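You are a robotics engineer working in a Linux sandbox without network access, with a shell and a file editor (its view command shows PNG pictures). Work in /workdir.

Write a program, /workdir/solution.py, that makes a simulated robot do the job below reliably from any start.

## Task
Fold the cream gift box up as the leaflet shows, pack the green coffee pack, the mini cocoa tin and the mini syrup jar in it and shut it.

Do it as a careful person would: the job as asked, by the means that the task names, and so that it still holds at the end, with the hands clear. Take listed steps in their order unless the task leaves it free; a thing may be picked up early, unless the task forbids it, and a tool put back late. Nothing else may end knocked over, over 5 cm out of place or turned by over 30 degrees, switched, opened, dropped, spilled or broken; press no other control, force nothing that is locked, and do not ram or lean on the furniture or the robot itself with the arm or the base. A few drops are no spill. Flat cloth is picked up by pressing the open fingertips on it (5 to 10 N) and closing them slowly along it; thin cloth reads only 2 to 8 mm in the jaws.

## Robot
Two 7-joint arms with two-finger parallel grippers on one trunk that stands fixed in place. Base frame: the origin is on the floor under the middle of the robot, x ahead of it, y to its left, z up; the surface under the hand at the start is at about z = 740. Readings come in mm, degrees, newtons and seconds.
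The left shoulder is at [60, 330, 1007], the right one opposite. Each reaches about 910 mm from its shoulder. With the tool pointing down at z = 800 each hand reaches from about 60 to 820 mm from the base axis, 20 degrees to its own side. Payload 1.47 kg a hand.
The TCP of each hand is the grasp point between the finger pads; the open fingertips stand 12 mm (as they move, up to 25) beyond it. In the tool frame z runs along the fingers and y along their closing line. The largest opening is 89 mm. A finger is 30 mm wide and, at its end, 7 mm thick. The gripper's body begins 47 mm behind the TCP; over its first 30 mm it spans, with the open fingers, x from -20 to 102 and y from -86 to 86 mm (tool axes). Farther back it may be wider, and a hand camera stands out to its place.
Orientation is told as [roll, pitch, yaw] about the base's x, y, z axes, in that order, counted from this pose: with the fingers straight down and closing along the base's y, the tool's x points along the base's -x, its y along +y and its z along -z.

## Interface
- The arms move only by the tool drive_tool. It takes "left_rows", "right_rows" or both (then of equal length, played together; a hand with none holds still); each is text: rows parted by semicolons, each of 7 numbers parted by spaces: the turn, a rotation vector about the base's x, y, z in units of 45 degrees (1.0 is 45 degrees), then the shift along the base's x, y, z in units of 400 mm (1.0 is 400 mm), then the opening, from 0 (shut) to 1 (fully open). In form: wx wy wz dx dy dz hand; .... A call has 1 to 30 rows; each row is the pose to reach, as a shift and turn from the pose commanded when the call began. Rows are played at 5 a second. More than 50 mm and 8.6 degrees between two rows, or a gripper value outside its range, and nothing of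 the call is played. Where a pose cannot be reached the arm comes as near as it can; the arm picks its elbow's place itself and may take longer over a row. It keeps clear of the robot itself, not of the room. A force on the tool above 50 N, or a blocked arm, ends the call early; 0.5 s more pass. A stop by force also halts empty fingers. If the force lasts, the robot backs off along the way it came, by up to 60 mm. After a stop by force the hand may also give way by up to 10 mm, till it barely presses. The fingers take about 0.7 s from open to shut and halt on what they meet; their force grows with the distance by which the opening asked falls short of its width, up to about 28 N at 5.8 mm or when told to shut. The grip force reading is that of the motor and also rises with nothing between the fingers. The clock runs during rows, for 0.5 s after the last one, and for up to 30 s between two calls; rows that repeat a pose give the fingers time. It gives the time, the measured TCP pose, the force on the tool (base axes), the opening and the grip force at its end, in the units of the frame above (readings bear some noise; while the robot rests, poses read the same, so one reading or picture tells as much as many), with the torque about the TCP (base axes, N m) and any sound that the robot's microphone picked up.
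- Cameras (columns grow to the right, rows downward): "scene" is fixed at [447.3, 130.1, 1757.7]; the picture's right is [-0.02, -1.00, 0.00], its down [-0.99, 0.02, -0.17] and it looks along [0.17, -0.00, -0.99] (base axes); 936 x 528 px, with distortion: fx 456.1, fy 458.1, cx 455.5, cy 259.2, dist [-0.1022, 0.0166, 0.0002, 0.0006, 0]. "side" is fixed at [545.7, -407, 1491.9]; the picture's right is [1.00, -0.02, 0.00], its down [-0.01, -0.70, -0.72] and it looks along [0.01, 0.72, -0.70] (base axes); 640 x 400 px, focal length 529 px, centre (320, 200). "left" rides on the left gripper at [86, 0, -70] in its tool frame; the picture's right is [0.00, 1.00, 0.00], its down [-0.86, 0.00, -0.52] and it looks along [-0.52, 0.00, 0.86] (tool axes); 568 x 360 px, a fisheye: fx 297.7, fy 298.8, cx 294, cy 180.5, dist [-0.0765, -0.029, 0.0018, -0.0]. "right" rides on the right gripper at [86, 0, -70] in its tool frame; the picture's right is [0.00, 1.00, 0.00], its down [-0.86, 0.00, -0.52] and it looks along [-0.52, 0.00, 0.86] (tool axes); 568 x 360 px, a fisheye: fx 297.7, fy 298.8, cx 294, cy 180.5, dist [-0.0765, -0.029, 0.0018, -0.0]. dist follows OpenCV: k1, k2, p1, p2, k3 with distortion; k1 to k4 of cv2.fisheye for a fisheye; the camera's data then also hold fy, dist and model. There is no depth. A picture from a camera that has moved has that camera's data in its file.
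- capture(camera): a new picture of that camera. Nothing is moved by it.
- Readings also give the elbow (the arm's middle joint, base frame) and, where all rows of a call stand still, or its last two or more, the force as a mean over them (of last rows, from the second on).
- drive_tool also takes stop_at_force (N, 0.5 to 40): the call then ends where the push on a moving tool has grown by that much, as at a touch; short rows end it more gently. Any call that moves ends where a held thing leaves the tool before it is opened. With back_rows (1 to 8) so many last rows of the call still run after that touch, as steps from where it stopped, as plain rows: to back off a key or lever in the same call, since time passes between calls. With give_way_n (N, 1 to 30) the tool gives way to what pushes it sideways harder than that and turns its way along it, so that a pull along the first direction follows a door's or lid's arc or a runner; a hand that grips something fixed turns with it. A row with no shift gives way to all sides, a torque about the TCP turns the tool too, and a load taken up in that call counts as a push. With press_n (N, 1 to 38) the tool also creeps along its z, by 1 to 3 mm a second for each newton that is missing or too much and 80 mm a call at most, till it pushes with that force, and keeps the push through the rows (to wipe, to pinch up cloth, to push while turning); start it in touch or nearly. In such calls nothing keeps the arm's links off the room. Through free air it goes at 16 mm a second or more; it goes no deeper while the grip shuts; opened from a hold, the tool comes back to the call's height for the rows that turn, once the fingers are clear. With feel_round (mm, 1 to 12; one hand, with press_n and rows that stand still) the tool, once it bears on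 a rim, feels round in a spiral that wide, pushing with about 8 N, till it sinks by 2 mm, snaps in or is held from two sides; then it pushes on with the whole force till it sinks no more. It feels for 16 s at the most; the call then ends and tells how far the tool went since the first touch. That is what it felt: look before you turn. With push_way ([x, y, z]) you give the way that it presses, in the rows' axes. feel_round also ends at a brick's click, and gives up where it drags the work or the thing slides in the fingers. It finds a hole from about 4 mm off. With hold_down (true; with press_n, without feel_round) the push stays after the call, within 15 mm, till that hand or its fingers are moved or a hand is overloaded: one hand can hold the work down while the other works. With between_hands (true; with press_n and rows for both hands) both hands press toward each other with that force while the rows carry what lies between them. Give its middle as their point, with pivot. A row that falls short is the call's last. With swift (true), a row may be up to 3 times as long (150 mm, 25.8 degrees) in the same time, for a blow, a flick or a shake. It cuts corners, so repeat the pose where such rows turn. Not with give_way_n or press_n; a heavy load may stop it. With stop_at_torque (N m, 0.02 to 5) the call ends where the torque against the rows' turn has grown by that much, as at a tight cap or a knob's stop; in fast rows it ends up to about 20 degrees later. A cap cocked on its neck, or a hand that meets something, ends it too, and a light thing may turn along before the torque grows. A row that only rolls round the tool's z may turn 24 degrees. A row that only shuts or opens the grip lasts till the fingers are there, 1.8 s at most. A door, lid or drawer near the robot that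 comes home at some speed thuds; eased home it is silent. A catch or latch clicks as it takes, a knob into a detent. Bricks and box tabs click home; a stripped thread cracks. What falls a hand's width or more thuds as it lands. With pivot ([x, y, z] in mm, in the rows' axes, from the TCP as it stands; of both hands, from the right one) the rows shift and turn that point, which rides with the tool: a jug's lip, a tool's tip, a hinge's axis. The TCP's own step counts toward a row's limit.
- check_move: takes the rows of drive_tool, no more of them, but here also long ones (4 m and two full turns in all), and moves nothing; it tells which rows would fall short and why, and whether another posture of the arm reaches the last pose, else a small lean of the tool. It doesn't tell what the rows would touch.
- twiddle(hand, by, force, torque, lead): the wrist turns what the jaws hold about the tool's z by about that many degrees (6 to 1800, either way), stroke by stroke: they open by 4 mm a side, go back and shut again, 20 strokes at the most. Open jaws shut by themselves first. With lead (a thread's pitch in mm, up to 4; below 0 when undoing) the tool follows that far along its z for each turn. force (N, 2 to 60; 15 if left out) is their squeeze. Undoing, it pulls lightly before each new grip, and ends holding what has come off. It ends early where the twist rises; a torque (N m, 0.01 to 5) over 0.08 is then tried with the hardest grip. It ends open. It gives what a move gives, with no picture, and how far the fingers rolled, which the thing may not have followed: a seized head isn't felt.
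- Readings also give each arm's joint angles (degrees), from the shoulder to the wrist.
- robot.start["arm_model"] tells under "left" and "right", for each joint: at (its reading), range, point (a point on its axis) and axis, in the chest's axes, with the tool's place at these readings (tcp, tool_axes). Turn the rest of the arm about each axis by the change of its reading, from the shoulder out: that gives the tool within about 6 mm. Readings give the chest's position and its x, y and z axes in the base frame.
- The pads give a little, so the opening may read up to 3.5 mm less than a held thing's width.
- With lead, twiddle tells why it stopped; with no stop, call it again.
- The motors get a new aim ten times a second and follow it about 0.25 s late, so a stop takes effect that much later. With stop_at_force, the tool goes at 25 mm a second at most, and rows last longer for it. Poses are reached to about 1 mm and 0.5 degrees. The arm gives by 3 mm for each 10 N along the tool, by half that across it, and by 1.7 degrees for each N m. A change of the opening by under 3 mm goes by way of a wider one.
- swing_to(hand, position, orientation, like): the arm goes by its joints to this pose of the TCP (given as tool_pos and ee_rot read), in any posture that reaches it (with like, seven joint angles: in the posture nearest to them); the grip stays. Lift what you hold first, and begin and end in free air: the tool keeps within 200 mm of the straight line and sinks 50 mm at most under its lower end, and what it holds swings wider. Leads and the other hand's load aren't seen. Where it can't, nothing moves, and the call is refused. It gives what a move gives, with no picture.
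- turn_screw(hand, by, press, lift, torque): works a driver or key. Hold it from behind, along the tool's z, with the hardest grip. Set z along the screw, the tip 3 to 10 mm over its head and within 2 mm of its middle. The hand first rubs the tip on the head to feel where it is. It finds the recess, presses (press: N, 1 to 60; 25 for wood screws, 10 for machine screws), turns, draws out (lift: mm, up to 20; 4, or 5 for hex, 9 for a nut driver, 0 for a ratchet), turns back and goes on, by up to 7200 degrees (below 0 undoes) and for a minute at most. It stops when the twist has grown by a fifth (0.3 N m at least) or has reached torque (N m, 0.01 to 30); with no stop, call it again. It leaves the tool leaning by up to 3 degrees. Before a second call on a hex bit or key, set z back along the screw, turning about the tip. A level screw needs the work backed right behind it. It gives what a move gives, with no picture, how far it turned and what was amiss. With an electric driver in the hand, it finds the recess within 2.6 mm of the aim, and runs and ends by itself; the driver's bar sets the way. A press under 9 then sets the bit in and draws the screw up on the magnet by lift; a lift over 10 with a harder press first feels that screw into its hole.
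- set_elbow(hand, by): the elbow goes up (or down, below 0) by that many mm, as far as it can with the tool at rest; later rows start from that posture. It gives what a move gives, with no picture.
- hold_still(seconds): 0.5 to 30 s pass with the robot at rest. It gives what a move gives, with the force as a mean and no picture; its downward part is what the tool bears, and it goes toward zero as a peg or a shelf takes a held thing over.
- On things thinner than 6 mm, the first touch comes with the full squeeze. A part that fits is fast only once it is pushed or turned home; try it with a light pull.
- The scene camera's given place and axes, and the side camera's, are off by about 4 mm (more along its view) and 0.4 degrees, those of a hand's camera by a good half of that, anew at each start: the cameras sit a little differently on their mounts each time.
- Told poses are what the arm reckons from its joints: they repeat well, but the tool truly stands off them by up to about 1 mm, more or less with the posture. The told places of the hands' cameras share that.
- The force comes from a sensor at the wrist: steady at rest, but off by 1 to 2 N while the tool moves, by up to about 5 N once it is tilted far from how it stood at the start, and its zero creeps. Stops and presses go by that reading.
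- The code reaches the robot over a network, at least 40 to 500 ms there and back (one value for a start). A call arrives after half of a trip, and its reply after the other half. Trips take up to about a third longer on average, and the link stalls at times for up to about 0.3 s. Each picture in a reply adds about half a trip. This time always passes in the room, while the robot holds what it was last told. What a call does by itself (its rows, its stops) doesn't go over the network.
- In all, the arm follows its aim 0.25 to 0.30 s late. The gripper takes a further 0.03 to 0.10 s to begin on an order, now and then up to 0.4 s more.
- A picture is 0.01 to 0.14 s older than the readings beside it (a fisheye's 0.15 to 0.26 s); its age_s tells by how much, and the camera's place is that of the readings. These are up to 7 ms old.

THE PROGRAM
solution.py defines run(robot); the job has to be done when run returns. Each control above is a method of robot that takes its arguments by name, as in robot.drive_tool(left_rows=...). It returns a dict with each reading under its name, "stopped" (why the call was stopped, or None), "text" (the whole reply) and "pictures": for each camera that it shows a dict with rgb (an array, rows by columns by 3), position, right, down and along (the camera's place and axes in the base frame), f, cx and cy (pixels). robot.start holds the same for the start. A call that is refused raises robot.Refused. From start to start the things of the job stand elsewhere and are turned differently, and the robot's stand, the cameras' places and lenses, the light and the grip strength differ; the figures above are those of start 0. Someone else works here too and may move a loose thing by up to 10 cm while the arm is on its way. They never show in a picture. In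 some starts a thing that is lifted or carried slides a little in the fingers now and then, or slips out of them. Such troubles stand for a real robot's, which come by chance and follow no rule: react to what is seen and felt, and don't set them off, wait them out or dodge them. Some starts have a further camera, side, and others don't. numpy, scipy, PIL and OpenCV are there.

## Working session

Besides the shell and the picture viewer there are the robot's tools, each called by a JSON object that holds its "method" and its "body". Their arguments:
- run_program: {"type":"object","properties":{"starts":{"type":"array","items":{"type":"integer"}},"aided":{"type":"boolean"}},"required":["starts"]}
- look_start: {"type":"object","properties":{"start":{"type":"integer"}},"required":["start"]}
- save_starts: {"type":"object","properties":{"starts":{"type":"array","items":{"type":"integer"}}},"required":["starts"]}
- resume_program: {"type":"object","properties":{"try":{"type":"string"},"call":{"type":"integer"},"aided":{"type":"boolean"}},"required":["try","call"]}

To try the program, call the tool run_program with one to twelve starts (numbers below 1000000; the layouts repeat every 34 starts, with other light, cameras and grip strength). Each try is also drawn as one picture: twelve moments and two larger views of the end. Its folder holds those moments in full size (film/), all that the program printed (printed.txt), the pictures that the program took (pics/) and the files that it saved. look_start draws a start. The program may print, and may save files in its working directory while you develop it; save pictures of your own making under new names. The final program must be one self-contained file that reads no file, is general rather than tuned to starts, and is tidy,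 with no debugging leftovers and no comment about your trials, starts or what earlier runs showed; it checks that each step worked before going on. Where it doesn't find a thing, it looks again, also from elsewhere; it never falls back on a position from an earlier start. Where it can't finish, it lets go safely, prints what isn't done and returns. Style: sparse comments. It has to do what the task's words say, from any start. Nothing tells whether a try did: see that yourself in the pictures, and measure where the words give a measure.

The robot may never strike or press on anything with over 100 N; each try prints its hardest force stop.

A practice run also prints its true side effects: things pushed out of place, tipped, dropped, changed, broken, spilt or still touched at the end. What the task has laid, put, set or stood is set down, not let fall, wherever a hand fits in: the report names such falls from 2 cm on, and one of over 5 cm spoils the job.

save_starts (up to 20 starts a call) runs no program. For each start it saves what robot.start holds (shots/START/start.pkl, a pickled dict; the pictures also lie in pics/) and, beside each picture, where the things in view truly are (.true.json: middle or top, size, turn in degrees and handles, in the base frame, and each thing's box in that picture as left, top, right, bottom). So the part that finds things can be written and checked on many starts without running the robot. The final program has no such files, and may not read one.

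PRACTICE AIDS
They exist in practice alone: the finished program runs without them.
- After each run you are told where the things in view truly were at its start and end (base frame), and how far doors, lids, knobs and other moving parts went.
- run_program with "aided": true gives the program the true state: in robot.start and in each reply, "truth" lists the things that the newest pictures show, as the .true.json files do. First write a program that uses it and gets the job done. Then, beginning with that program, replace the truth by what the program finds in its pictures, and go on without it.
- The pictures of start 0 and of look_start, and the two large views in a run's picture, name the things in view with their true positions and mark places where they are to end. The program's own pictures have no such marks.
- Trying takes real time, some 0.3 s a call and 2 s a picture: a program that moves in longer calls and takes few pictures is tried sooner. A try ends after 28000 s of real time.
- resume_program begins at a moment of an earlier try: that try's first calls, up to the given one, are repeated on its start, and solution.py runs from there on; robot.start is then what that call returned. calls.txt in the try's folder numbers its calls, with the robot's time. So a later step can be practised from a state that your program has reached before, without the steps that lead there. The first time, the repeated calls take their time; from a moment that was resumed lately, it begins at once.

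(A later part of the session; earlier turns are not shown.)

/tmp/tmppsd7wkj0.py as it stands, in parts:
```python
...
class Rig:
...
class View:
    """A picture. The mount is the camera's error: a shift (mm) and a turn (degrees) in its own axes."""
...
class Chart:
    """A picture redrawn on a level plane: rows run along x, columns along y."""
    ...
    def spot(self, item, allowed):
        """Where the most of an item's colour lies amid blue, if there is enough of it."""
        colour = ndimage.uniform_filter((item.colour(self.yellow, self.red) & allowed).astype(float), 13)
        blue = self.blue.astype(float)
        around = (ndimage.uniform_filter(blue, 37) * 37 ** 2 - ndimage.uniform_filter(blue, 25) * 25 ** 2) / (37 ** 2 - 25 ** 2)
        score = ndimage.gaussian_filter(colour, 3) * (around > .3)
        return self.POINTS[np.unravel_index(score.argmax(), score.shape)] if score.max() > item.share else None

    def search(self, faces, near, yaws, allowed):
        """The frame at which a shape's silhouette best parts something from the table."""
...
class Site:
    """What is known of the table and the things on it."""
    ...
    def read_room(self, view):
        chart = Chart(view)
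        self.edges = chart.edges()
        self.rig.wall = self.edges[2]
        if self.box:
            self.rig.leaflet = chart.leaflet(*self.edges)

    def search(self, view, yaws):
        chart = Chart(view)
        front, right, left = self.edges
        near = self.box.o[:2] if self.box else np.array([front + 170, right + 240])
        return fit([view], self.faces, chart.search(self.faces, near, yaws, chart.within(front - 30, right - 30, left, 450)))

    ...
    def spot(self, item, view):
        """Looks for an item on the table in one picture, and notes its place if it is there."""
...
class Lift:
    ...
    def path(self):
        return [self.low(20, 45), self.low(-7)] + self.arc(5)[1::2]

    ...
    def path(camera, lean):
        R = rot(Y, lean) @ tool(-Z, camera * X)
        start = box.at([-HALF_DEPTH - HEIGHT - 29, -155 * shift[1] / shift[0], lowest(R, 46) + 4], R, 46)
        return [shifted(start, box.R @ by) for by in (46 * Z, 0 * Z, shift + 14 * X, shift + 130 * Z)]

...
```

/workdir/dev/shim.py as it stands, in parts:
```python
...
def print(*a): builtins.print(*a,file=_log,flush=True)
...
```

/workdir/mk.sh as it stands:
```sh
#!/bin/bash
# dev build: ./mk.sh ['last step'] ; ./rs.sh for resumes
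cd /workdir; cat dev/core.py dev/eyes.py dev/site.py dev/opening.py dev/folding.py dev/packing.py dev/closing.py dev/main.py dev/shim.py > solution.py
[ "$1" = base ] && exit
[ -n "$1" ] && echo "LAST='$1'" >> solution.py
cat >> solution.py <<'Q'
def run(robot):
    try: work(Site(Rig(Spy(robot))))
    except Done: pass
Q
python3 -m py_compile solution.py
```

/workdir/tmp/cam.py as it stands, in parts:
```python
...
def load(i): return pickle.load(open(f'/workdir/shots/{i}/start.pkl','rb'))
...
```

View /workdir/tmp/a.png

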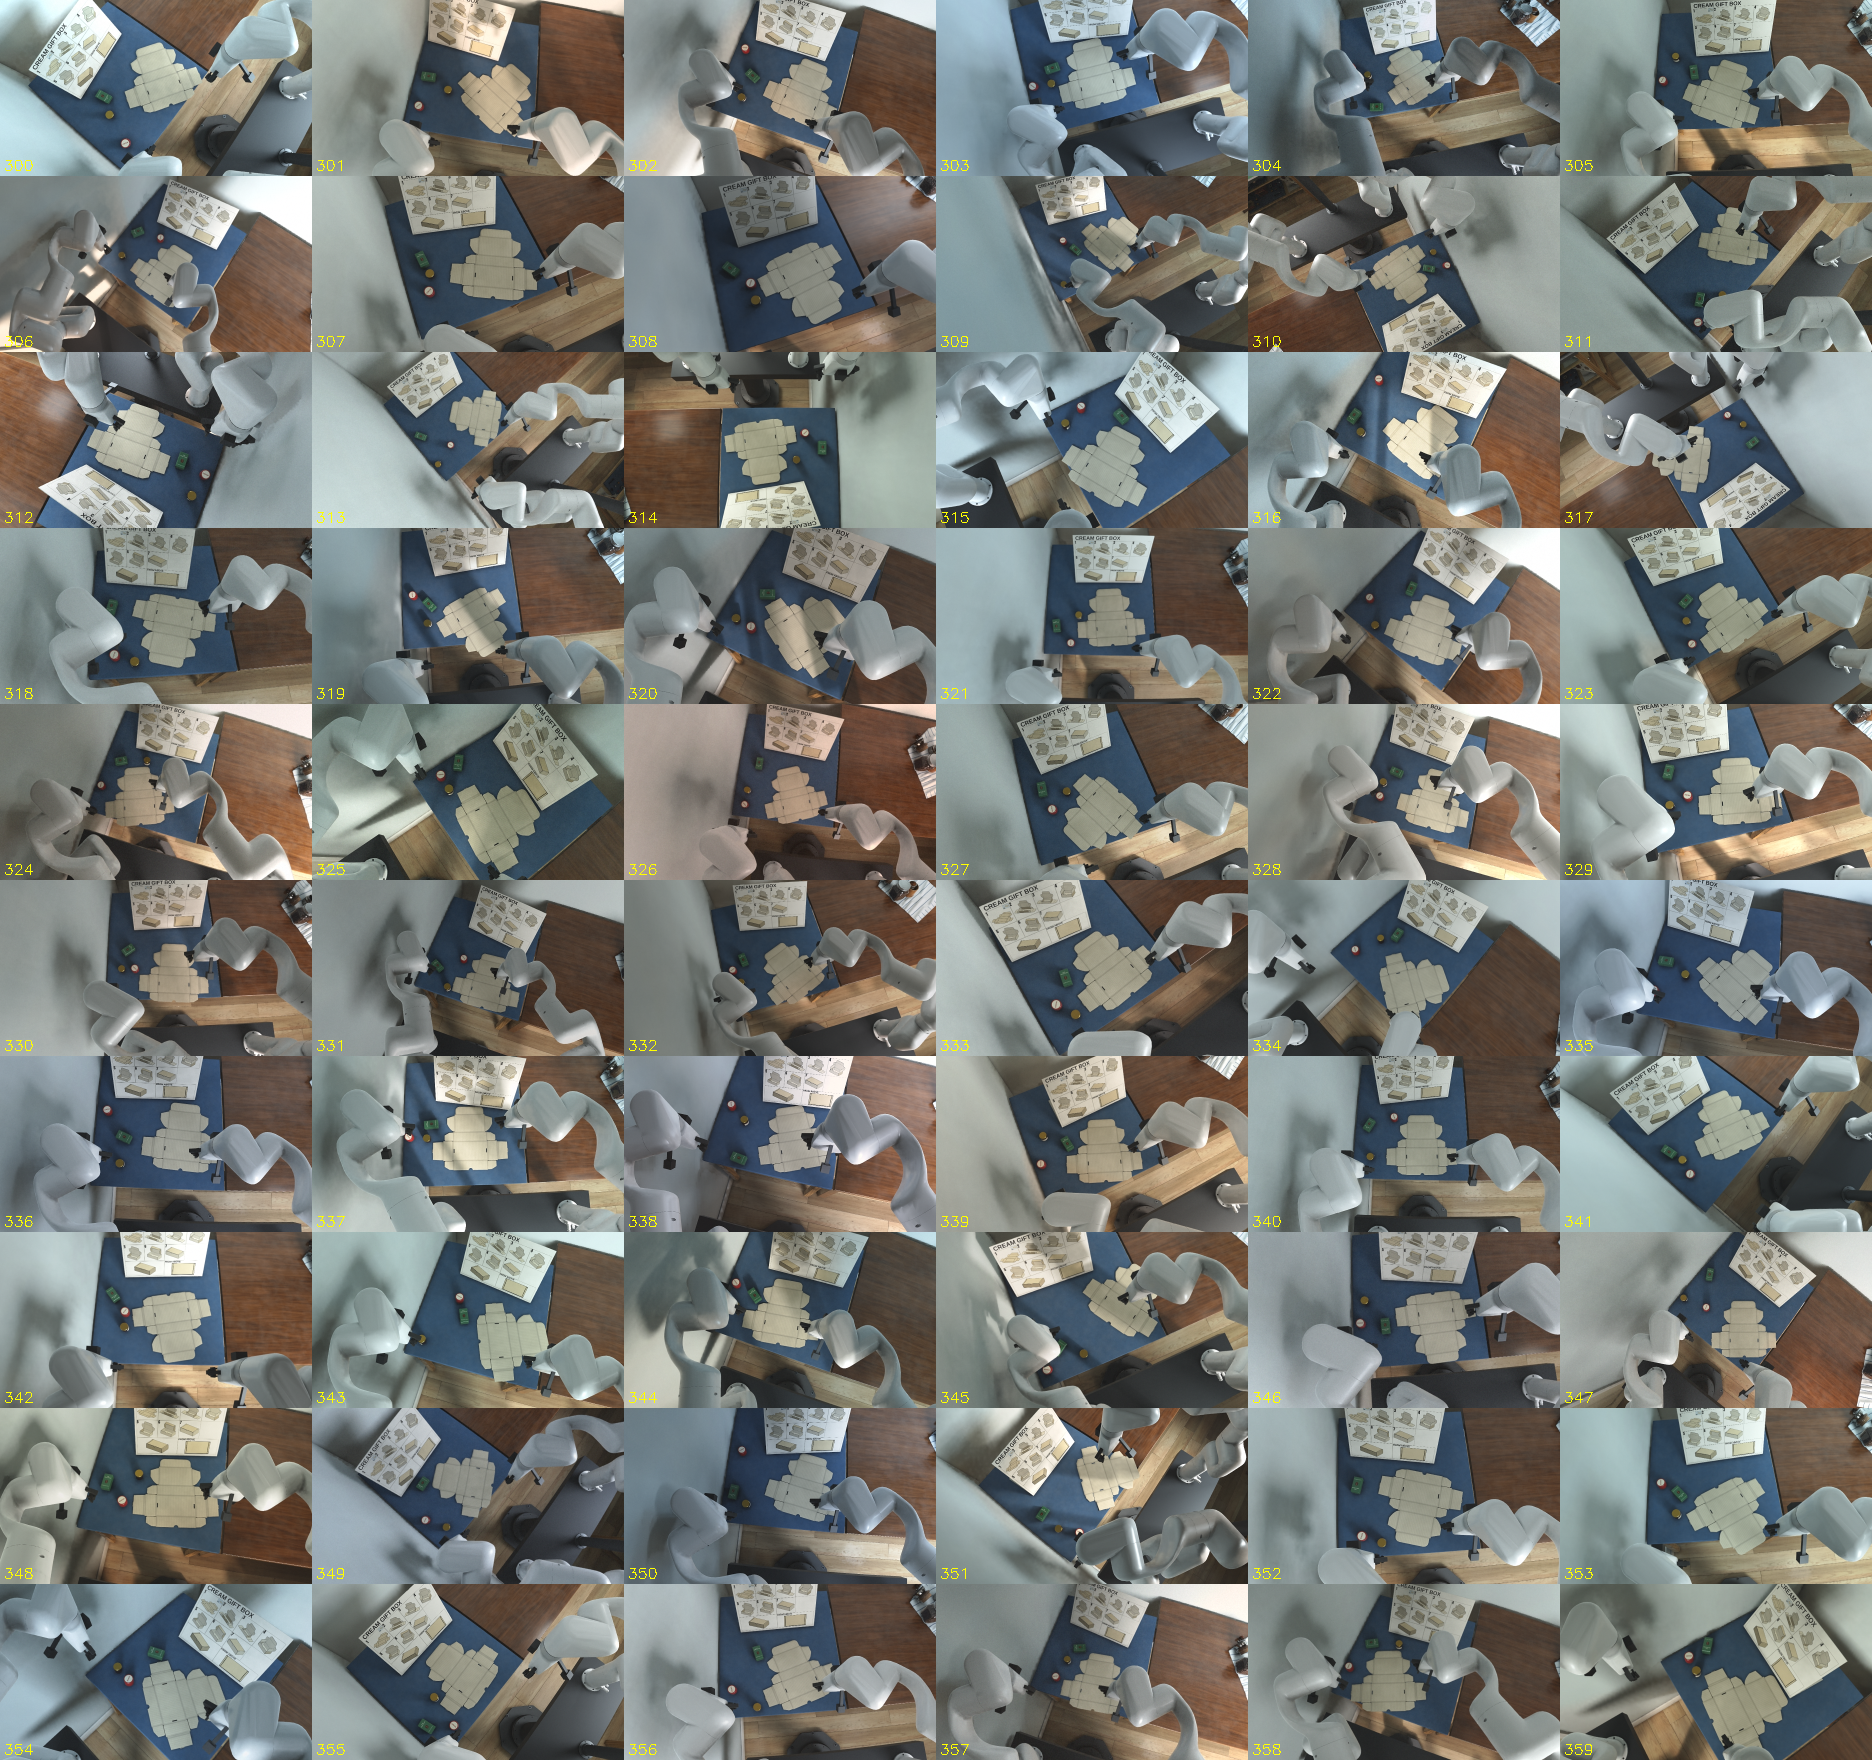

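```bash
cd /workdir; cat > tmp/pmiss.py <<'E'
import sys; sys.path.insert(0,'/workdir/tmp')
from over import *
class R: Refused=Exception
ims=[]
S.note=lambda r,t,*a: print('   ',t)
for i,k in ((335,1),(344,2),(350,0)):
    st=pickle.load(open(f'/workdir/shots/{i}/start.pkl','rb')); r=R(); r.start=st; s=S.Site(S.Rig(r))
    v=S.View(st['pictures']['scene'],s.mounts['scene']); s.read_room(v); s.box,share=s.search(v,range(0,360,5)); it=s.items[k]
    d=json.load(open(f'/workdir/shots/{i}/pics/000_scene.true.json')); t=[t for t in (d if isinstance(d,list) else d.get('things',d)) if it.name in t['name']][0]
    print(i,t['centre']); s.spot(it,v)
    c=S.Chart(v,it.size[2]-4); col=it.colour(c.yellow,c.red); cell=((np.array(t['centre'][:2])-c.CORNER)/3).astype(int); sl=np.s_[cell[0]-30:cell[0]+30,cell[1]-30:cell[1]+30]
    print('   y,r',np.round(c.yellow[sl][27:33,30]*100),np.round(c.red[sl][27:33,30]*100), col[sl].sum()/169)
    ims.append(np.vstack([np.clip(np.nan_to_num(c.rgb[sl])*1.5,0,255)[...,::-1],np.dstack([col[sl]*255]*3),np.dstack([c.blue[sl]*255]*3)]))
cv2.imwrite('/workdir/tmp/a.png',cv2.resize(np.hstack(ims).astype(np.uint8),None,fx=4,fy=4))
E
python3 tmp/pmiss.py; (OMP_NUM_THREADS=1 python3 tmp/mock.py all > tmp/mock.out 2>&1 &)
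```

```text
335 [535.0, 524.0, 758.0]
    spot cocoa tin [511.5 498.4] 16 0.36
   y,r [38. 34. 37. 37. 39. 43.] [27. 24. 24. 24. 25. 26.] 0.26627218934911245
344 [480.0, 497.0, 760.0]
   y,r [36. 32. 31. 33. 32. 30.] [26. 22. 22. 22. 24. 22.] 0.005917159763313609
350 [530.0, 480.0, 756.0]
    spot coffee pack [527.7 482.4] 171 0.37
   y,r [41. 43. 49. 53. 54. 55.] [-5.  1. 16. 31. 36. 39.] 2.201183431952663
```

View /workdir/tmp/a.png

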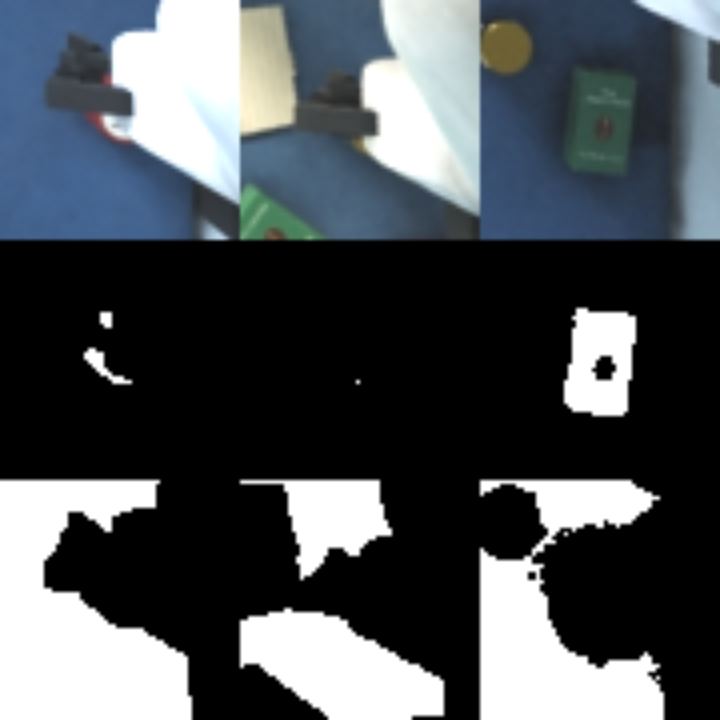

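```bash
cd /workdir; while pgrep -f tmp/mock.py >/dev/null; do sleep 5; [ $(wc -l < tmp/mock.out) -ge 34 ] && break; done; cut -c1-220 tmp/mock.out; ./mk.sh
```

```text
 0 home [467. -39.] t495 cpu11 low {} []
 1 home [478.  18.] t473 cpu11 low {} []
 2 home [478. -37.] t548 cpu20 low {} ['relay coffee pack']
 3 home [474.  15.] t491 cpu12 low {'shut the lid': 9} []
 4 home [465.  63.] t511 cpu14 low {} []
 5 home [468. -35.] t484 cpu13 low {'raise the back wall': 3} []
 6 home [415.  18.] t482 cpu16 low {'turn in the right ears': 10} []
 7 home [478.  13.] t505 cpu16 low {'shut the lid': 10} ['relay coffee pack', 'relay cocoa tin']
 8 home [475.  17.] t461 cpu8 low {'shut the lid': 9} []
 9 home [519.  18.] t470 cpu9 low {} []
10 home [472.  19.] t460 cpu9 low {'shut the lid': 9} []
11 home [453. -38.] t519 cpu13 low {} ['relay coffee pack']
12 home [468.  20.] t513 cpu19 low {'raise the front wall': 5} []
13 home [474. -35.] t511 cpu14 low {} []
14 home [466.  53.] t505 cpu13 low {} []
15 home [476. -37.] t483 cpu11 low {} []
16 home [466.  67.] t477 cpu10 low {} []
17 home [475. -32.] t485 cpu11 low {} []
18 home [473. -36.] t490 cpu10 low {} []
19 home [476.  65.] t503 cpu14 low {} []
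20 home [466.  86.] t483 cpu12 low {'turn in the right ears': 2} []
21 home [475.  11.] t490 cpu15 low {'shut the lid': 5} []
22 home [475. -42.] t498 cpu13 low {} []
23 home [465. -33.] t477 cpu11 low {'lock the right wall': 11} []
24 home [472. -33.] t475 cpu11 low {} []
25 home [475. -33.] t482 cpu11 low {} []
26 home [466. -40.] t483 cpu12 low {} []
27 home [467.  14.] t478 cpu10 low {} []
28 home [525.  13.] t477 cpu12 low {} ['relay coffee pack']
29 home [473.  62.] t480 cpu11 low {} []
30 home [474.  63.] t480 cpu10 low {} []
31 home [424.  -1.] t493 cpu15 low {'pack the cocoa tin': 6} ['relay coffee pack']
32 home [471.  15.] t467 cpu15 low {'pack the cocoa tin': 7, 'shut the lid': 7} []
33 home [466.  18.] t498 cpu13 low {} []
```

{"method": "run_program", "body": {"starts": [329,350,324,325,330,331,333,334,336,339,342,310], "aided": true}}

```text
start 329: the program ran to its end; ended at 576 s after 318 calls; force stops 0; side effects: none; picture: runs/072_start329/film.png
truly, at the start (base frame, mm): cream gift box middle [515.0, 46.0, 741.0], turned -99.0 degrees; green coffee pack middle [745.0, 361.0, 756.0], turned -112.0 degrees; cream gift box inside top [519.0, 45.0, 743.0], turned -99.0 degrees; mini cocoa tin middle [596.0, 288.0, 758.0], turned 69.0 degrees; mini syrup jar middle [566.0, 378.0, 760.0], turned 48.0 degrees; cream gift box front wall middle [439.0, 58.0, 741.0], turned to 0.0 degrees (shut 90.0, open 0.0); cream gift box right front ear middle [422.0, -53.0, 741.0], turned to -0.0 degrees (shut 90.0, open 0.0); cream gift box right outer wall middle [496.0, -71.0, 741.0], turned to -0.0 degrees (shut 90.0, open 0.0); cream gift box right wall top middle [491.0, -100.0, 741.0], turned to -0.0 degrees (shut 90.0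, open 0.0); cream gift box back wall middle [591.0, 34.0, 741.0], turned to -0.0 degrees (shut 90.0, open 0.0); cream gift box right inner wall middle [487.0, -128.0, 741.0], turned to 0.0 degrees (shut 90.0, open 0.0); cream gift box right back ear middle [572.0, -77.0, 741.0], turned to 0.0 degrees (shut 90.0, open 0.0); cream gift box left front ear middle [457.0, 169.0, 741.0], turned to -0.0 degrees (shut 90.0, open 0.0); cream gift box left outer wall middle [533.0, 164.0, 741.0], turned to -0.0 degrees (shut 90.0, open 0.0); cream gift box left back ear middle [607.0, 145.0, 741.0], turned to 0.0 degrees (shut 90.0, open 0.0); cream gift box left wall top middle [538.0, 192.0, 741.0], turned to -0.0 degrees (shut 90.0, open 0.0)
truly, at the end (base frame, mm): cream gift box middle [469.0, -26.0, 741.0], turned -87.0 degrees; green coffee pack middle [470.0, 17.0, 759.0], turned 93.0 degrees; cream gift box inside top [473.0, -26.0, 743.0], turned -87.0 degrees; mini cocoa tin middle [470.0, 91.0, 758.0], turned 39.0 degrees; mini syrup jar middle [566.0, 378.0, 760.0], turned 48.0 degrees; cream gift box left lid wing middle [525.0, 77.0, 843.0], turned to 0.7 degrees (shut 90.0, open 0.0); cream gift box left wall top middle [465.0, 64.0, 792.0], turned to 92.4 degrees (shut 90.0, open 0.0); cream gift box left front ear middle [433.0, 62.0, 768.0], turned to 89.4 degrees (shut 90.0, open 0.0); cream gift box left outer wall middle [465.0, 67.0, 767.0], turned to 89.4 degrees (shut 90.0, open 0.0); cream gift box left inner wall middle [465.0, 60.0, 768.0], turned to 86.8 degrees (shut 90.0, open 0.0); cream gift box right lid wing middle [534.0, -124.0, 843.0], turned to 0.1 degrees (shut 90.0, open 0.0); cream gift box right wall top middle [473.0, -117.0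, 792.0], turned to 92.4 degrees (shut 90.0, open 0.0); cream gift box right front ear middle [442.0, -118.0, 768.0], turned to 89.4 degrees (shut 90.0, open 0.0); cream gift box left back ear middle [496.0, 65.0, 768.0], turned to 89.4 degrees (shut 90.0, open 0.0); cream gift box right outer wall middle [474.0, -120.0, 767.0], turned to 89.4 degrees (shut 90.0, open 0.0); cream gift box tuck flap middle [536.0, -23.0, 914.0], turned to -0.4 degrees (shut 90.0, open 0.0)
truly, parts that move: cream gift box front wall turns from 90 (shut) to 0 (open) degrees: 0 at the start, 0 to 91.8 on the way, 84.4 at the end; cream gift box right front ear turns from 90 (shut) to 0 (open) degrees: -0 at the start, -0 to 154.9 on the way, 89.4 at the end; cream gift box right outer wall turns from 90 (shut) to 0 (open) degrees: -0 at the start, -0 to 90.5 on the way, 89.4 at the end; cream gift box right wall top turns from 90 (shut) to 0 (open) degrees: -0 at the start, -0 to 94.5 on the way, 92.4 at the end; cream gift box back wall turns from 90 (shut) to 0 (open) degrees: -0 at the start, -0 to 139.7 on the way, 84.9 at the end; cream gift box right inner wall turns from 90 (shut) to 0 (open) degrees: 0 at the start, 0 to 108.1 on the way, 86.8 at the end; cream gift box right back ear turns from 90 (shut) to 0 (open) degrees: 0 at the start, -0.6 to 149.2 on the way, 89.4 at the end; cream gift box left front ear turns from 90 (shut) to 0 (open) degrees: -0 at the start, -0 to 155.4 on the way, 89.4 at the end

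start 350: the program ran to its end; ended at 673 s after 404 calls; force stops 0; side effects: none; picture: runs/072_start350/film.png
truly, at the start (base frame, mm): cream gift box middle [538.0, 111.0, 741.0], turned -101.0 degrees; green coffee pack middle [530.0, 480.0, 756.0], turned -97.0 degrees; cream gift box inside top [541.0, 110.0, 743.0], turned -101.0 degrees; mini cocoa tin middle [764.0, 465.0, 758.0], turned -54.0 degrees; mini syrup jar middle [472.0, 405.0, 760.0], turned 15.0 degrees; cream gift box right front ear middle [441.0, 16.0, 741.0], turned to -0.0 degrees (shut 90.0, open 0.0); cream gift box right outer wall middle [514.0, -6.0, 741.0], turned to -0.0 degrees (shut 90.0, open 0.0); cream gift box front wall middle [462.0, 126.0, 741.0], turned to 0.0 degrees (shut 90.0, open 0.0); cream gift box right wall top middle [508.0, -34.0, 741.0], turned to -0.0 degrees (shut 90.0, open 0.0); cream gift box right inner wall middle [503.0, -61.0, 741.0], turned to 0.0 degrees (shut 90.0, open 0.0); cream gift box right back ear middle [589.0, -14.0, 741.0], turned to 0.0 degrees (shut 90.0, open 0.0); cream gift box back wall middle [613.0, 96.0, 741.0], turned to -0.0 degrees (shut 90.0, open 0.0); cream gift box left front ear middle [486.0, 236.0, 741.0], turned to -0.0 degrees (shut 90.0, open 0.0); cream gift box left outer wall middle [561.0, 228.0, 741.0], turned to -0.0 degrees (shut 90.0, open 0.0); cream gift box right lid wing middle [668.0, -18.0, 741.0], turned to 0.0 degrees (shut 90.0, open 0.0); cream gift box lid middle [687.0, 81.0, 741.0], turned to -0.0 degrees (shut 90.0, open 0.0)
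truly, at the end (base frame, mm): cream gift box middle [469.0, 18.0, 741.0], turned -90.0 degrees; green coffee pack middle [473.0, 66.0, 759.0], turned -89.0 degrees; cream gift box inside top [473.0, 18.0, 743.0], turned -90.0 degrees; mini cocoa tin middle [491.0, 8.0, 761.0], turned -113.0 degrees; mini syrup jar middle [454.0, -29.0, 763.0], turned -14.0 degrees; cream gift box left wall top middle [469.0, 108.0, 792.0], turned to 90.8 degrees (shut 90.0, open 0.0); cream gift box left front ear middle [437.0, 108.0, 768.0], turned to 89.4 degrees (shut 90.0, open 0.0); cream gift box left outer wall middle [469.0, 111.0, 767.0], turned to 89.4 degrees (shut 90.0, open 0.0); cream gift box left lid wing middle [469.0, 100.0, 774.0], turned to 89.0 degrees (shut 90.0, open 0.0); cream gift box left inner wall middle [469.0, 104.0, 768.0], turned to 88.4 degrees (shut 90.0, open 0.0); cream gift box left back ear middle [498.0, 108.0, 765.0], turned to 89.4 degrees (shut 90.0, open 0.0); cream gift box tuck flap middle [420.0, 18.0, 770.0], turned to 90.1 degrees (shut 90.0, open 0.0); cream gift box lid middle [469.0, 18.0, 792.0], turned to 88.8 degrees (shut 90.0, open 0.0); cream gift box front wall middle [415.0, 18.0, 767.0], turned to 84.2 degrees (shut 90.0, open 0.0); cream gift box right wall top middle [469.0, -72.0, 792.0], turned to 92.9 degrees (shut 90.0, open 0.0); cream gift box right front ear middle [437.0, -72.0, 768.0], turned to 89.4 degrees (shut 90.0, open 0.0)
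truly, parts that move: cream gift box right front ear turns from 90 (shut) to 0 (open) degrees: -0 at the start, -0 to 151.8 on the way, 89.4 at the end; cream gift box right outer wall turns from 90 (shut) to 0 (open) degrees: -0 at the start, -0 to 90.5 on the way, 89.4 at the end; cream gift box front wall turns from 90 (shut) to 0 (open) degrees: 0 at the start, 0 to 91.3 on the way, 84.2 at the end; cream gift box right wall top turns from 90 (shut) to 0 (open) degrees: -0 at the start, -0 to 94.8 on the way, 92.9 at the end; cream gift box right inner wall turns from 90 (shut) to 0 (open) degrees: 0 at the start, 0 to 103.8 on the way, 86.3 at the end; cream gift box right back ear turns from 90 (shut) to 0 (open) degrees: 0 at the start, -0.7 to 149.2 on the way, 89.4 at the end; cream gift box back wall turns from 90 (shut) to 0 (open) degrees: -0 at the start, -0 to 139.8 on the way, 91.5 at the end; cream gift box left front ear turns from 90 (shut) to 0 (open) degrees: -0 at the start, -0 to 151.2 on the way, 89.4 at the end

start 324: the program ran to its end; ended at 619 s after 372 calls; force stops 0; side effects: none; picture: runs/072_start324/film.png
truly, at the start (base frame, mm): cream gift box middle [376.0, 193.0, 741.0], turned -69.0 degrees; green coffee pack middle [614.0, 387.0, 756.0], turned 28.0 degrees; cream gift box inside top [380.0, 195.0, 743.0], turned -69.0 degrees; mini cocoa tin middle [432.0, 447.0, 758.0], turned 6.0 degrees; mini syrup jar middle [657.0, 233.0, 760.0], turned -80.0 degrees; cream gift box right wall top middle [430.0, 55.0, 741.0], turned to -0.0 degrees (shut 90.0, open 0.0); cream gift box right outer wall middle [420.0, 82.0, 741.0], turned to -0.0 degrees (shut 90.0, open 0.0); cream gift box right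 inner wall middle [441.0, 29.0, 741.0], turned to 0.0 degrees (shut 90.0, open 0.0); cream gift box right back ear middle [488.0, 116.0, 741.0], turned to 0.0 degrees (shut 90.0, open 0.0); cream gift box right front ear middle [347.0, 61.0, 741.0], turned to -0.0 degrees (shut 90.0, open 0.0); cream gift box right lid wing middle [556.0, 156.0, 741.0], turned to 0.0 degrees (shut 90.0, open 0.0); cream gift box back wall middle [448.0, 221.0, 741.0], turned to -0.0 degrees (shut 90.0, open 0.0); cream gift box front wall middle [305.0, 165.0, 741.0], turned to 0.0 degrees (shut 90.0, open 0.0); cream gift box lid middle [518.0, 249.0, 741.0], turned to -0.0 degrees (shut 90.0, open 0.0); cream gift box left inner wall middle [312.0, 357.0, 741.0], turned to -0.0 degrees (shut 90.0, open 0.0); cream gift box left wall top middle [322.0, 331.0, 741.0], turned to -0.0 degrees (shut 90.0, open 0.0)
truly, at the end (base frame, mm): cream gift box middle [455.0, -34.0, 741.0], turned -89.0 degrees; green coffee pack middle [456.0, 14.0, 759.0], turned -87.0 degrees; cream gift box inside top [459.0, -34.0, 743.0], turned -89.0 degrees; mini cocoa tin middle [476.0, -41.0, 761.0], turned -82.0 degrees; mini syrup jar middle [440.0, -81.0, 763.0], turned -109.0 degrees; cream gift box left wall top middle [453.0, 56.0, 793.0], turned to 87.3 degrees (shut 90.0, open 0.0); cream gift box left front ear middle [421.0, 55.0, 768.0], turned to 89.4 degrees (shut 90.0, open 0.0); cream gift box right wall top middle [456.0, -124.0, 793.0], turned to 89.0 degrees (shut 90.0, open 0.0); cream gift box left outer wall middle [453.0, 59.0, 767.0], turned to 89.4 degrees (shut 90.0, open 0.0); cream gift box left lid wing middle [453.0, 48.0, 773.0], turned to 89.1 degrees (shut 90.0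, open 0.0); cream gift box right front ear middle [424.0, -125.0, 768.0], turned to 89.4 degrees (shut 90.0, open 0.0); cream gift box left inner wall middle [453.0, 52.0, 768.0], turned to 91.9 degrees (shut 90.0, open 0.0); cream gift box right outer wall middle [456.0, -128.0, 767.0], turned to 89.4 degrees (shut 90.0, open 0.0); cream gift box left back ear middle [482.0, 56.0, 765.0], turned to 89.4 degrees (shut 90.0, open 0.0); cream gift box right lid wing middle [456.0, -116.0, 773.0], turned to 88.9 degrees (shut 90.0, open 0.0); cream gift box right inner wall middle [456.0, -121.0, 768.0], turned to 90.1 degrees (shut 90.0, open 0.0)
truly, parts that move: cream gift box right wall top turns from 90 (shut) to 0 (open) degrees: -0 at the start, -0 to 91.9 on the way, 89 at the end; cream gift box right outer wall turns from 90 (shut) to 0 (open) degrees: -0 at the start, -0 to 90.5 on the way, 89.4 at the end; cream gift box right inner wall turns from 90 (shut) to 0 (open) degrees: 0 at the start, 0 to 108.6 on the way, 90.1 at the end; cream gift box right back ear turns from 90 (shut) to 0 (open) degrees: 0 at the start, -0.7 to 149.6 on the way, 89.4 at the end; cream gift box right front ear turns from 90 (shut) to 0 (open) degrees: -0 at the start, -0 to 154.1 on the way, 89.4 at the end; cream gift box right lid wing turns from 90 (shut) to 0 (open) degrees: 0 at the start, -1.3 to 172 on the way, 88.9 at the end; cream gift box back wall turns from 90 (shut) to 0 (open) degrees: -0 at the start, -0 to 140 on the way, 91.5 at the end; cream gift box front wall turns from 90 (shut) to 0 (open) degrees: 0 at the start, 0 to 92.5 on the way, 83.4 at the end

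start 325: the program ran to its end; ended at 657 s after 395 calls; force stops 0; side effects: none; picture: runs/072_start325/film.png
truly, at the start (base frame, mm): cream gift box middle [580.0, 211.0, 741.0], turned -98.0 degrees; green coffee pack middle [652.0, 534.0, 756.0], turned -42.0 degrees; cream gift box inside top [584.0, 210.0, 743.0], turned -98.0 degrees; mini cocoa tin middle [545.0, 525.0, 758.0], turned -31.0 degrees; mini syrup jar middle [538.0, 446.0, 760.0], turned 15.0 degrees; cream gift box right front ear middle [491.0, 109.0, 741.0], turned to -0.0 degrees (shut 90.0, open 0.0); cream gift box right inner wall middle [557.0, 36.0, 741.0], turned to 0.0 degrees (shut 90.0, open 0.0); cream gift box right wall top middle [561.0, 64.0, 741.0], turned to -0.0 degrees (shut 90.0, open 0.0); cream gift box right outer wall middle [565.0, 93.0, 741.0], turned to -0.0 degrees (shut 90.0, open 0.0); cream gift box right back ear middle [641.0, 90.0, 741.0], turned to 0.0 degrees (shut 90.0, open 0.0); cream gift box front wall middle [504.0, 221.0, 741.0], turned to 0.0 degrees (shut 90.0, open 0.0); cream gift box left front ear middle [520.0, 332.0, 741.0], turned to -0.0 degrees (shut 90.0, open 0.0); cream gift box left inner wall middle [603.0, 385.0, 741.0], turned to 0.0 degrees (shut 90.0, open 0.0); cream gift box left wall top middle [600.0, 357.0, 741.0], turned to -0.0 degrees (shut 90.0, open 0.0); cream gift box back wall middle [657.0, 201.0, 741.0], turned to -0.0 degrees (shut 90.0, open 0.0); cream gift box right lid wing middle [719.0, 91.0, 741.0], turned to 0.0 degrees (shut 90.0, open 0.0)
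truly, at the end (base frame, mm): cream gift box middle [455.0, 115.0, 741.0], turned -88.0 degrees; green coffee pack middle [460.0, 162.0, 759.0], turned -86.0 degrees; cream gift box inside top [459.0, 116.0, 743.0], turned -88.0 degrees; mini cocoa tin middle [483.0, 105.0, 761.0], turned -88.0 degrees; mini syrup jar middle [448.0, 66.0, 763.0], turned -10.0 degrees; cream gift box left lid wing middle [507.0, 218.0, 843.0], turned to 0.7 degrees (shut 90.0, open 0.0); cream gift box tuck flap middle [496.0, 117.0, 906.0], turned to 54.0 degrees (shut 90.0, open 0.0); cream gift box left wall top middle [451.0, 206.0, 792.0], turned to 91.4 degrees (shut 90.0, open 0.0); cream gift box left front ear middle [420.0, 204.0, 768.0], turned to 89.4 degrees (shut 90.0, open 0.0); cream gift box left outer wall middle [451.0, 209.0, 767.0], turned to 89.4 degrees (shut 90.0, open 0.0); cream gift box left inner wall middle [451.0, 202.0, 768.0], turned to 87.8 degrees (shut 90.0, open 0.0); cream gift box left back ear middle [482.0, 207.0, 767.0], turned to 89.4 degrees (shut 90.0, open 0.0); cream gift box lid middle [511.0, 117.0, 842.0], turned to 1.0 degrees (shut 90.0, open 0.0); cream gift box front wall middle [401.0, 113.0, 767.0], turned to 84.5 degrees (shut 90.0, open 0.0); cream gift box right lid wing middle [496.0, 35.0, 844.0], turned to 89.4 degrees (shut 90.0, open 0.0); cream gift box back wall middle [508.0, 117.0, 767.0], turned to 86.7 degrees (shut 90.0, open 0.0)
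truly, parts that move: cream gift box right front ear turns from 90 (shut) to 0 (open) degrees: -0 at the start, -0 to 153.4 on the way, 89.4 at the end; cream gift box right inner wall turns from 90 (shut) to 0 (open) degrees: 0 at the start, 0 to 108.5 on the way, 86 at the end; cream gift box right wall top turns from 90 (shut) to 0 (open) degrees: -0 at the start, -0 to 95.6 on the way, 93.1 at the end; cream gift box right outer wall turns from 90 (shut) to 0 (open) degrees: -0 at the start, -0 to 90.5 on the way, 89.4 at the end; cream gift box right back ear turns from 90 (shut) to 0 (open) degrees: 0 at the start, -0.8 to 150.5 on the way, 89.4 at the end; cream gift box front wall turns from 90 (shut) to 0 (open) degrees: 0 at the start, 0 to 92.2 on the way, 84.5 at the end; cream gift box left front ear turns from 90 (shut) to 0 (open) degrees: -0 at the start, -0 to 152.4 on the way, 89.4 at the end; cream gift box left inner wall turns from 90 (shut) to 0 (open) degrees: 0 at the start, 0 to 108.3 on the way, 87.8 at the end

start 330: the program ran to its end; ended at 644 s after 386 calls; force stops 0; side effects: none; picture: runs/072_start330/film.png
truly, at the start (base frame, mm): cream gift box middle [402.0, 100.0, 741.0], turned -94.0 degrees; green coffee pack middle [612.0, 364.0, 756.0], turned 35.0 degrees; cream gift box inside top [406.0, 100.0, 743.0], turned -94.0 degrees; mini cocoa tin middle [494.0, 324.0, 758.0], turned -133.0 degrees; mini syrup jar middle [493.0, 399.0, 760.0], turned 158.0 degrees; cream gift box right back ear middle [471.0, -17.0, 741.0], turned to 0.0 degrees (shut 90.0, open 0.0); cream gift box right outer wall middle [395.0, -19.0, 741.0], turned to -0.0 degrees (shut 90.0, open 0.0); cream gift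 box back wall middle [479.0, 95.0, 741.0], turned to -0.0 degrees (shut 90.0, open 0.0); cream gift box right lid wing middle [549.0, -10.0, 741.0], turned to 0.0 degrees (shut 90.0, open 0.0); cream gift box right wall top middle [393.0, -48.0, 741.0], turned to 0.0 degrees (shut 90.0, open 0.0); cream gift box right inner wall middle [391.0, -76.0, 741.0], turned to 0.0 degrees (shut 90.0, open 0.0); cream gift box lid middle [554.0, 90.0, 741.0], turned to -0.0 degrees (shut 90.0, open 0.0); cream gift box right front ear middle [320.0, -7.0, 741.0], turned to -0.0 degrees (shut 90.0, open 0.0); cream gift box front wall middle [326.0, 105.0, 741.0], turned to 0.0 degrees (shut 90.0, open 0.0); cream gift box left front ear middle [334.0, 217.0, 741.0], turned to -0.0 degrees (shut 90.0, open 0.0); cream gift box left inner wall middle [413.0, 276.0, 741.0], turned to 0.0 degrees (shut 90.0, open 0.0)
truly, at the end (base frame, mm): cream gift box middle [465.0, -33.0, 741.0], turned -89.0 degrees; green coffee pack middle [465.0, 15.0, 759.0], turned -89.0 degrees; cream gift box inside top [469.0, -33.0, 743.0], turned -89.0 degrees; mini cocoa tin middle [486.0, -41.0, 761.0], turned -163.0 degrees; mini syrup jar middle [450.0, -81.0, 763.0], turned 102.0 degrees; cream gift box left wall top middle [463.0, 57.0, 793.0], turned to 85.7 degrees (shut 90.0, open 0.0); cream gift box left front ear middle [430.0, 56.0, 768.0], turned to 89.4 degrees (shut 90.0, open 0.0); cream gift box right wall top middle [467.0, -123.0, 793.0], turned to 87.4 degrees (shut 90.0, open 0.0); cream gift box left outer wall middle [463.0, 61.0, 767.0], turned to 89.4 degrees (shut 90.0, open 0.0); cream gift box left lid wing middle [462.0, 49.0, 774.0], turned to 88.7 degrees (shut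 90.0, open 0.0); cream gift box left inner wall middle [463.0, 53.0, 768.0], turned to 93.4 degrees (shut 90.0, open 0.0); cream gift box right front ear middle [435.0, -124.0, 768.0], turned to 89.4 degrees (shut 90.0, open 0.0); cream gift box right outer wall middle [467.0, -127.0, 767.0], turned to 89.4 degrees (shut 90.0, open 0.0); cream gift box left back ear middle [491.0, 58.0, 765.0], turned to 89.4 degrees (shut 90.0, open 0.0); cream gift box right lid wing middle [466.0, -115.0, 774.0], turned to 89.1 degrees (shut 90.0, open 0.0); cream gift box right inner wall middle [467.0, -119.0, 768.0], turned to 91.8 degrees (shut 90.0, open 0.0)
truly, parts that move: cream gift box right back ear turns from 90 (shut) to 0 (open) degrees: 0 at the start, -0.7 to 148.4 on the way, 89.4 at the end; cream gift box right outer wall turns from 90 (shut) to 0 (open) degrees: -0 at the start, -0 to 90.5 on the way, 89.4 at the end; cream gift box back wall turns from 90 (shut) to 0 (open) degrees: -0 at the start, -0 to 139.8 on the way, 91.5 at the end; cream gift box right lid wing turns from 90 (shut) to 0 (open) degrees: 0 at the start, -1.3 to 172 on the way, 89.1 at the end; cream gift box right wall top turns from 90 (shut) to 0 (open) degrees: 0 at the start, 0 to 90.5 on the way, 87.4 at the end; cream gift box right inner wall turns from 90 (shut) to 0 (open) degrees: 0 at the start, 0 to 108.9 on the way, 91.8 at the end; cream gift box lid turns from 90 (shut) to 0 (open) degrees: -0 at the start, -0 to 88.7 on the way, 88.7 at the end; cream gift box right front ear turns from 90 (shut) to 0 (open) degrees: -0 at the start, -0 to 154.7 on the way, 89.4 at the end

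start 331: the program ran to its end; ended at 677 s after 376 calls; force stops 0; side effects: none; picture: runs/072_start331/film.png
truly, at the start (base frame, mm): cream gift box middle [472.0, 62.0, 741.0], turned -86.0 degrees; green coffee pack middle [530.0, 395.0, 756.0], turned 152.0 degrees; cream gift box inside top [476.0, 62.0, 743.0], turned -86.0 degrees; mini cocoa tin middle [627.0, 255.0, 758.0], turned -124.0 degrees; mini syrup jar middle [419.0, 287.0, 760.0], turned -25.0 degrees; cream gift box right outer wall middle [480.0, -57.0, 741.0], turned to -0.0 degrees (shut 90.0, open 0.0); cream gift box right back ear middle [555.0, -45.0, 741.0], turned to 0.0 degrees (shut 90.0, open 0.0); cream gift box right wall top middle [482.0, -86.0, 741.0], turned to -0.0 degrees (shut 90.0, open 0.0); cream gift box back wall middle [549.0, 67.0, 741.0], turned to -0.0 degrees (shut 90.0, open 0.0); cream gift box right front ear middle [404.0, -55.0, 741.0], turned to -0.0 degrees (shut 90.0, open 0.0); cream gift box right inner wall middle [484.0, -114.0, 741.0], turned to 0.0 degrees (shut 90.0, open 0.0); cream gift box front wall middle [395.0, 57.0, 741.0], turned to 0.0 degrees (shut 90.0, open 0.0); cream gift box right lid wing middle [632.0, -27.0, 741.0], turned to 0.0 degrees (shut 90.0, open 0.0); cream gift box lid middle [624.0, 72.0, 741.0], turned to -0.0 degrees (shut 90.0, open 0.0); cream gift box left outer wall middle [464.0, 181.0, 741.0], turned to -0.0 degrees (shut 90.0, open 0.0); cream gift box left back ear middle [540.0, 179.0, 741.0], turned to 0.0 degrees (shut 90.0, open 0.0)
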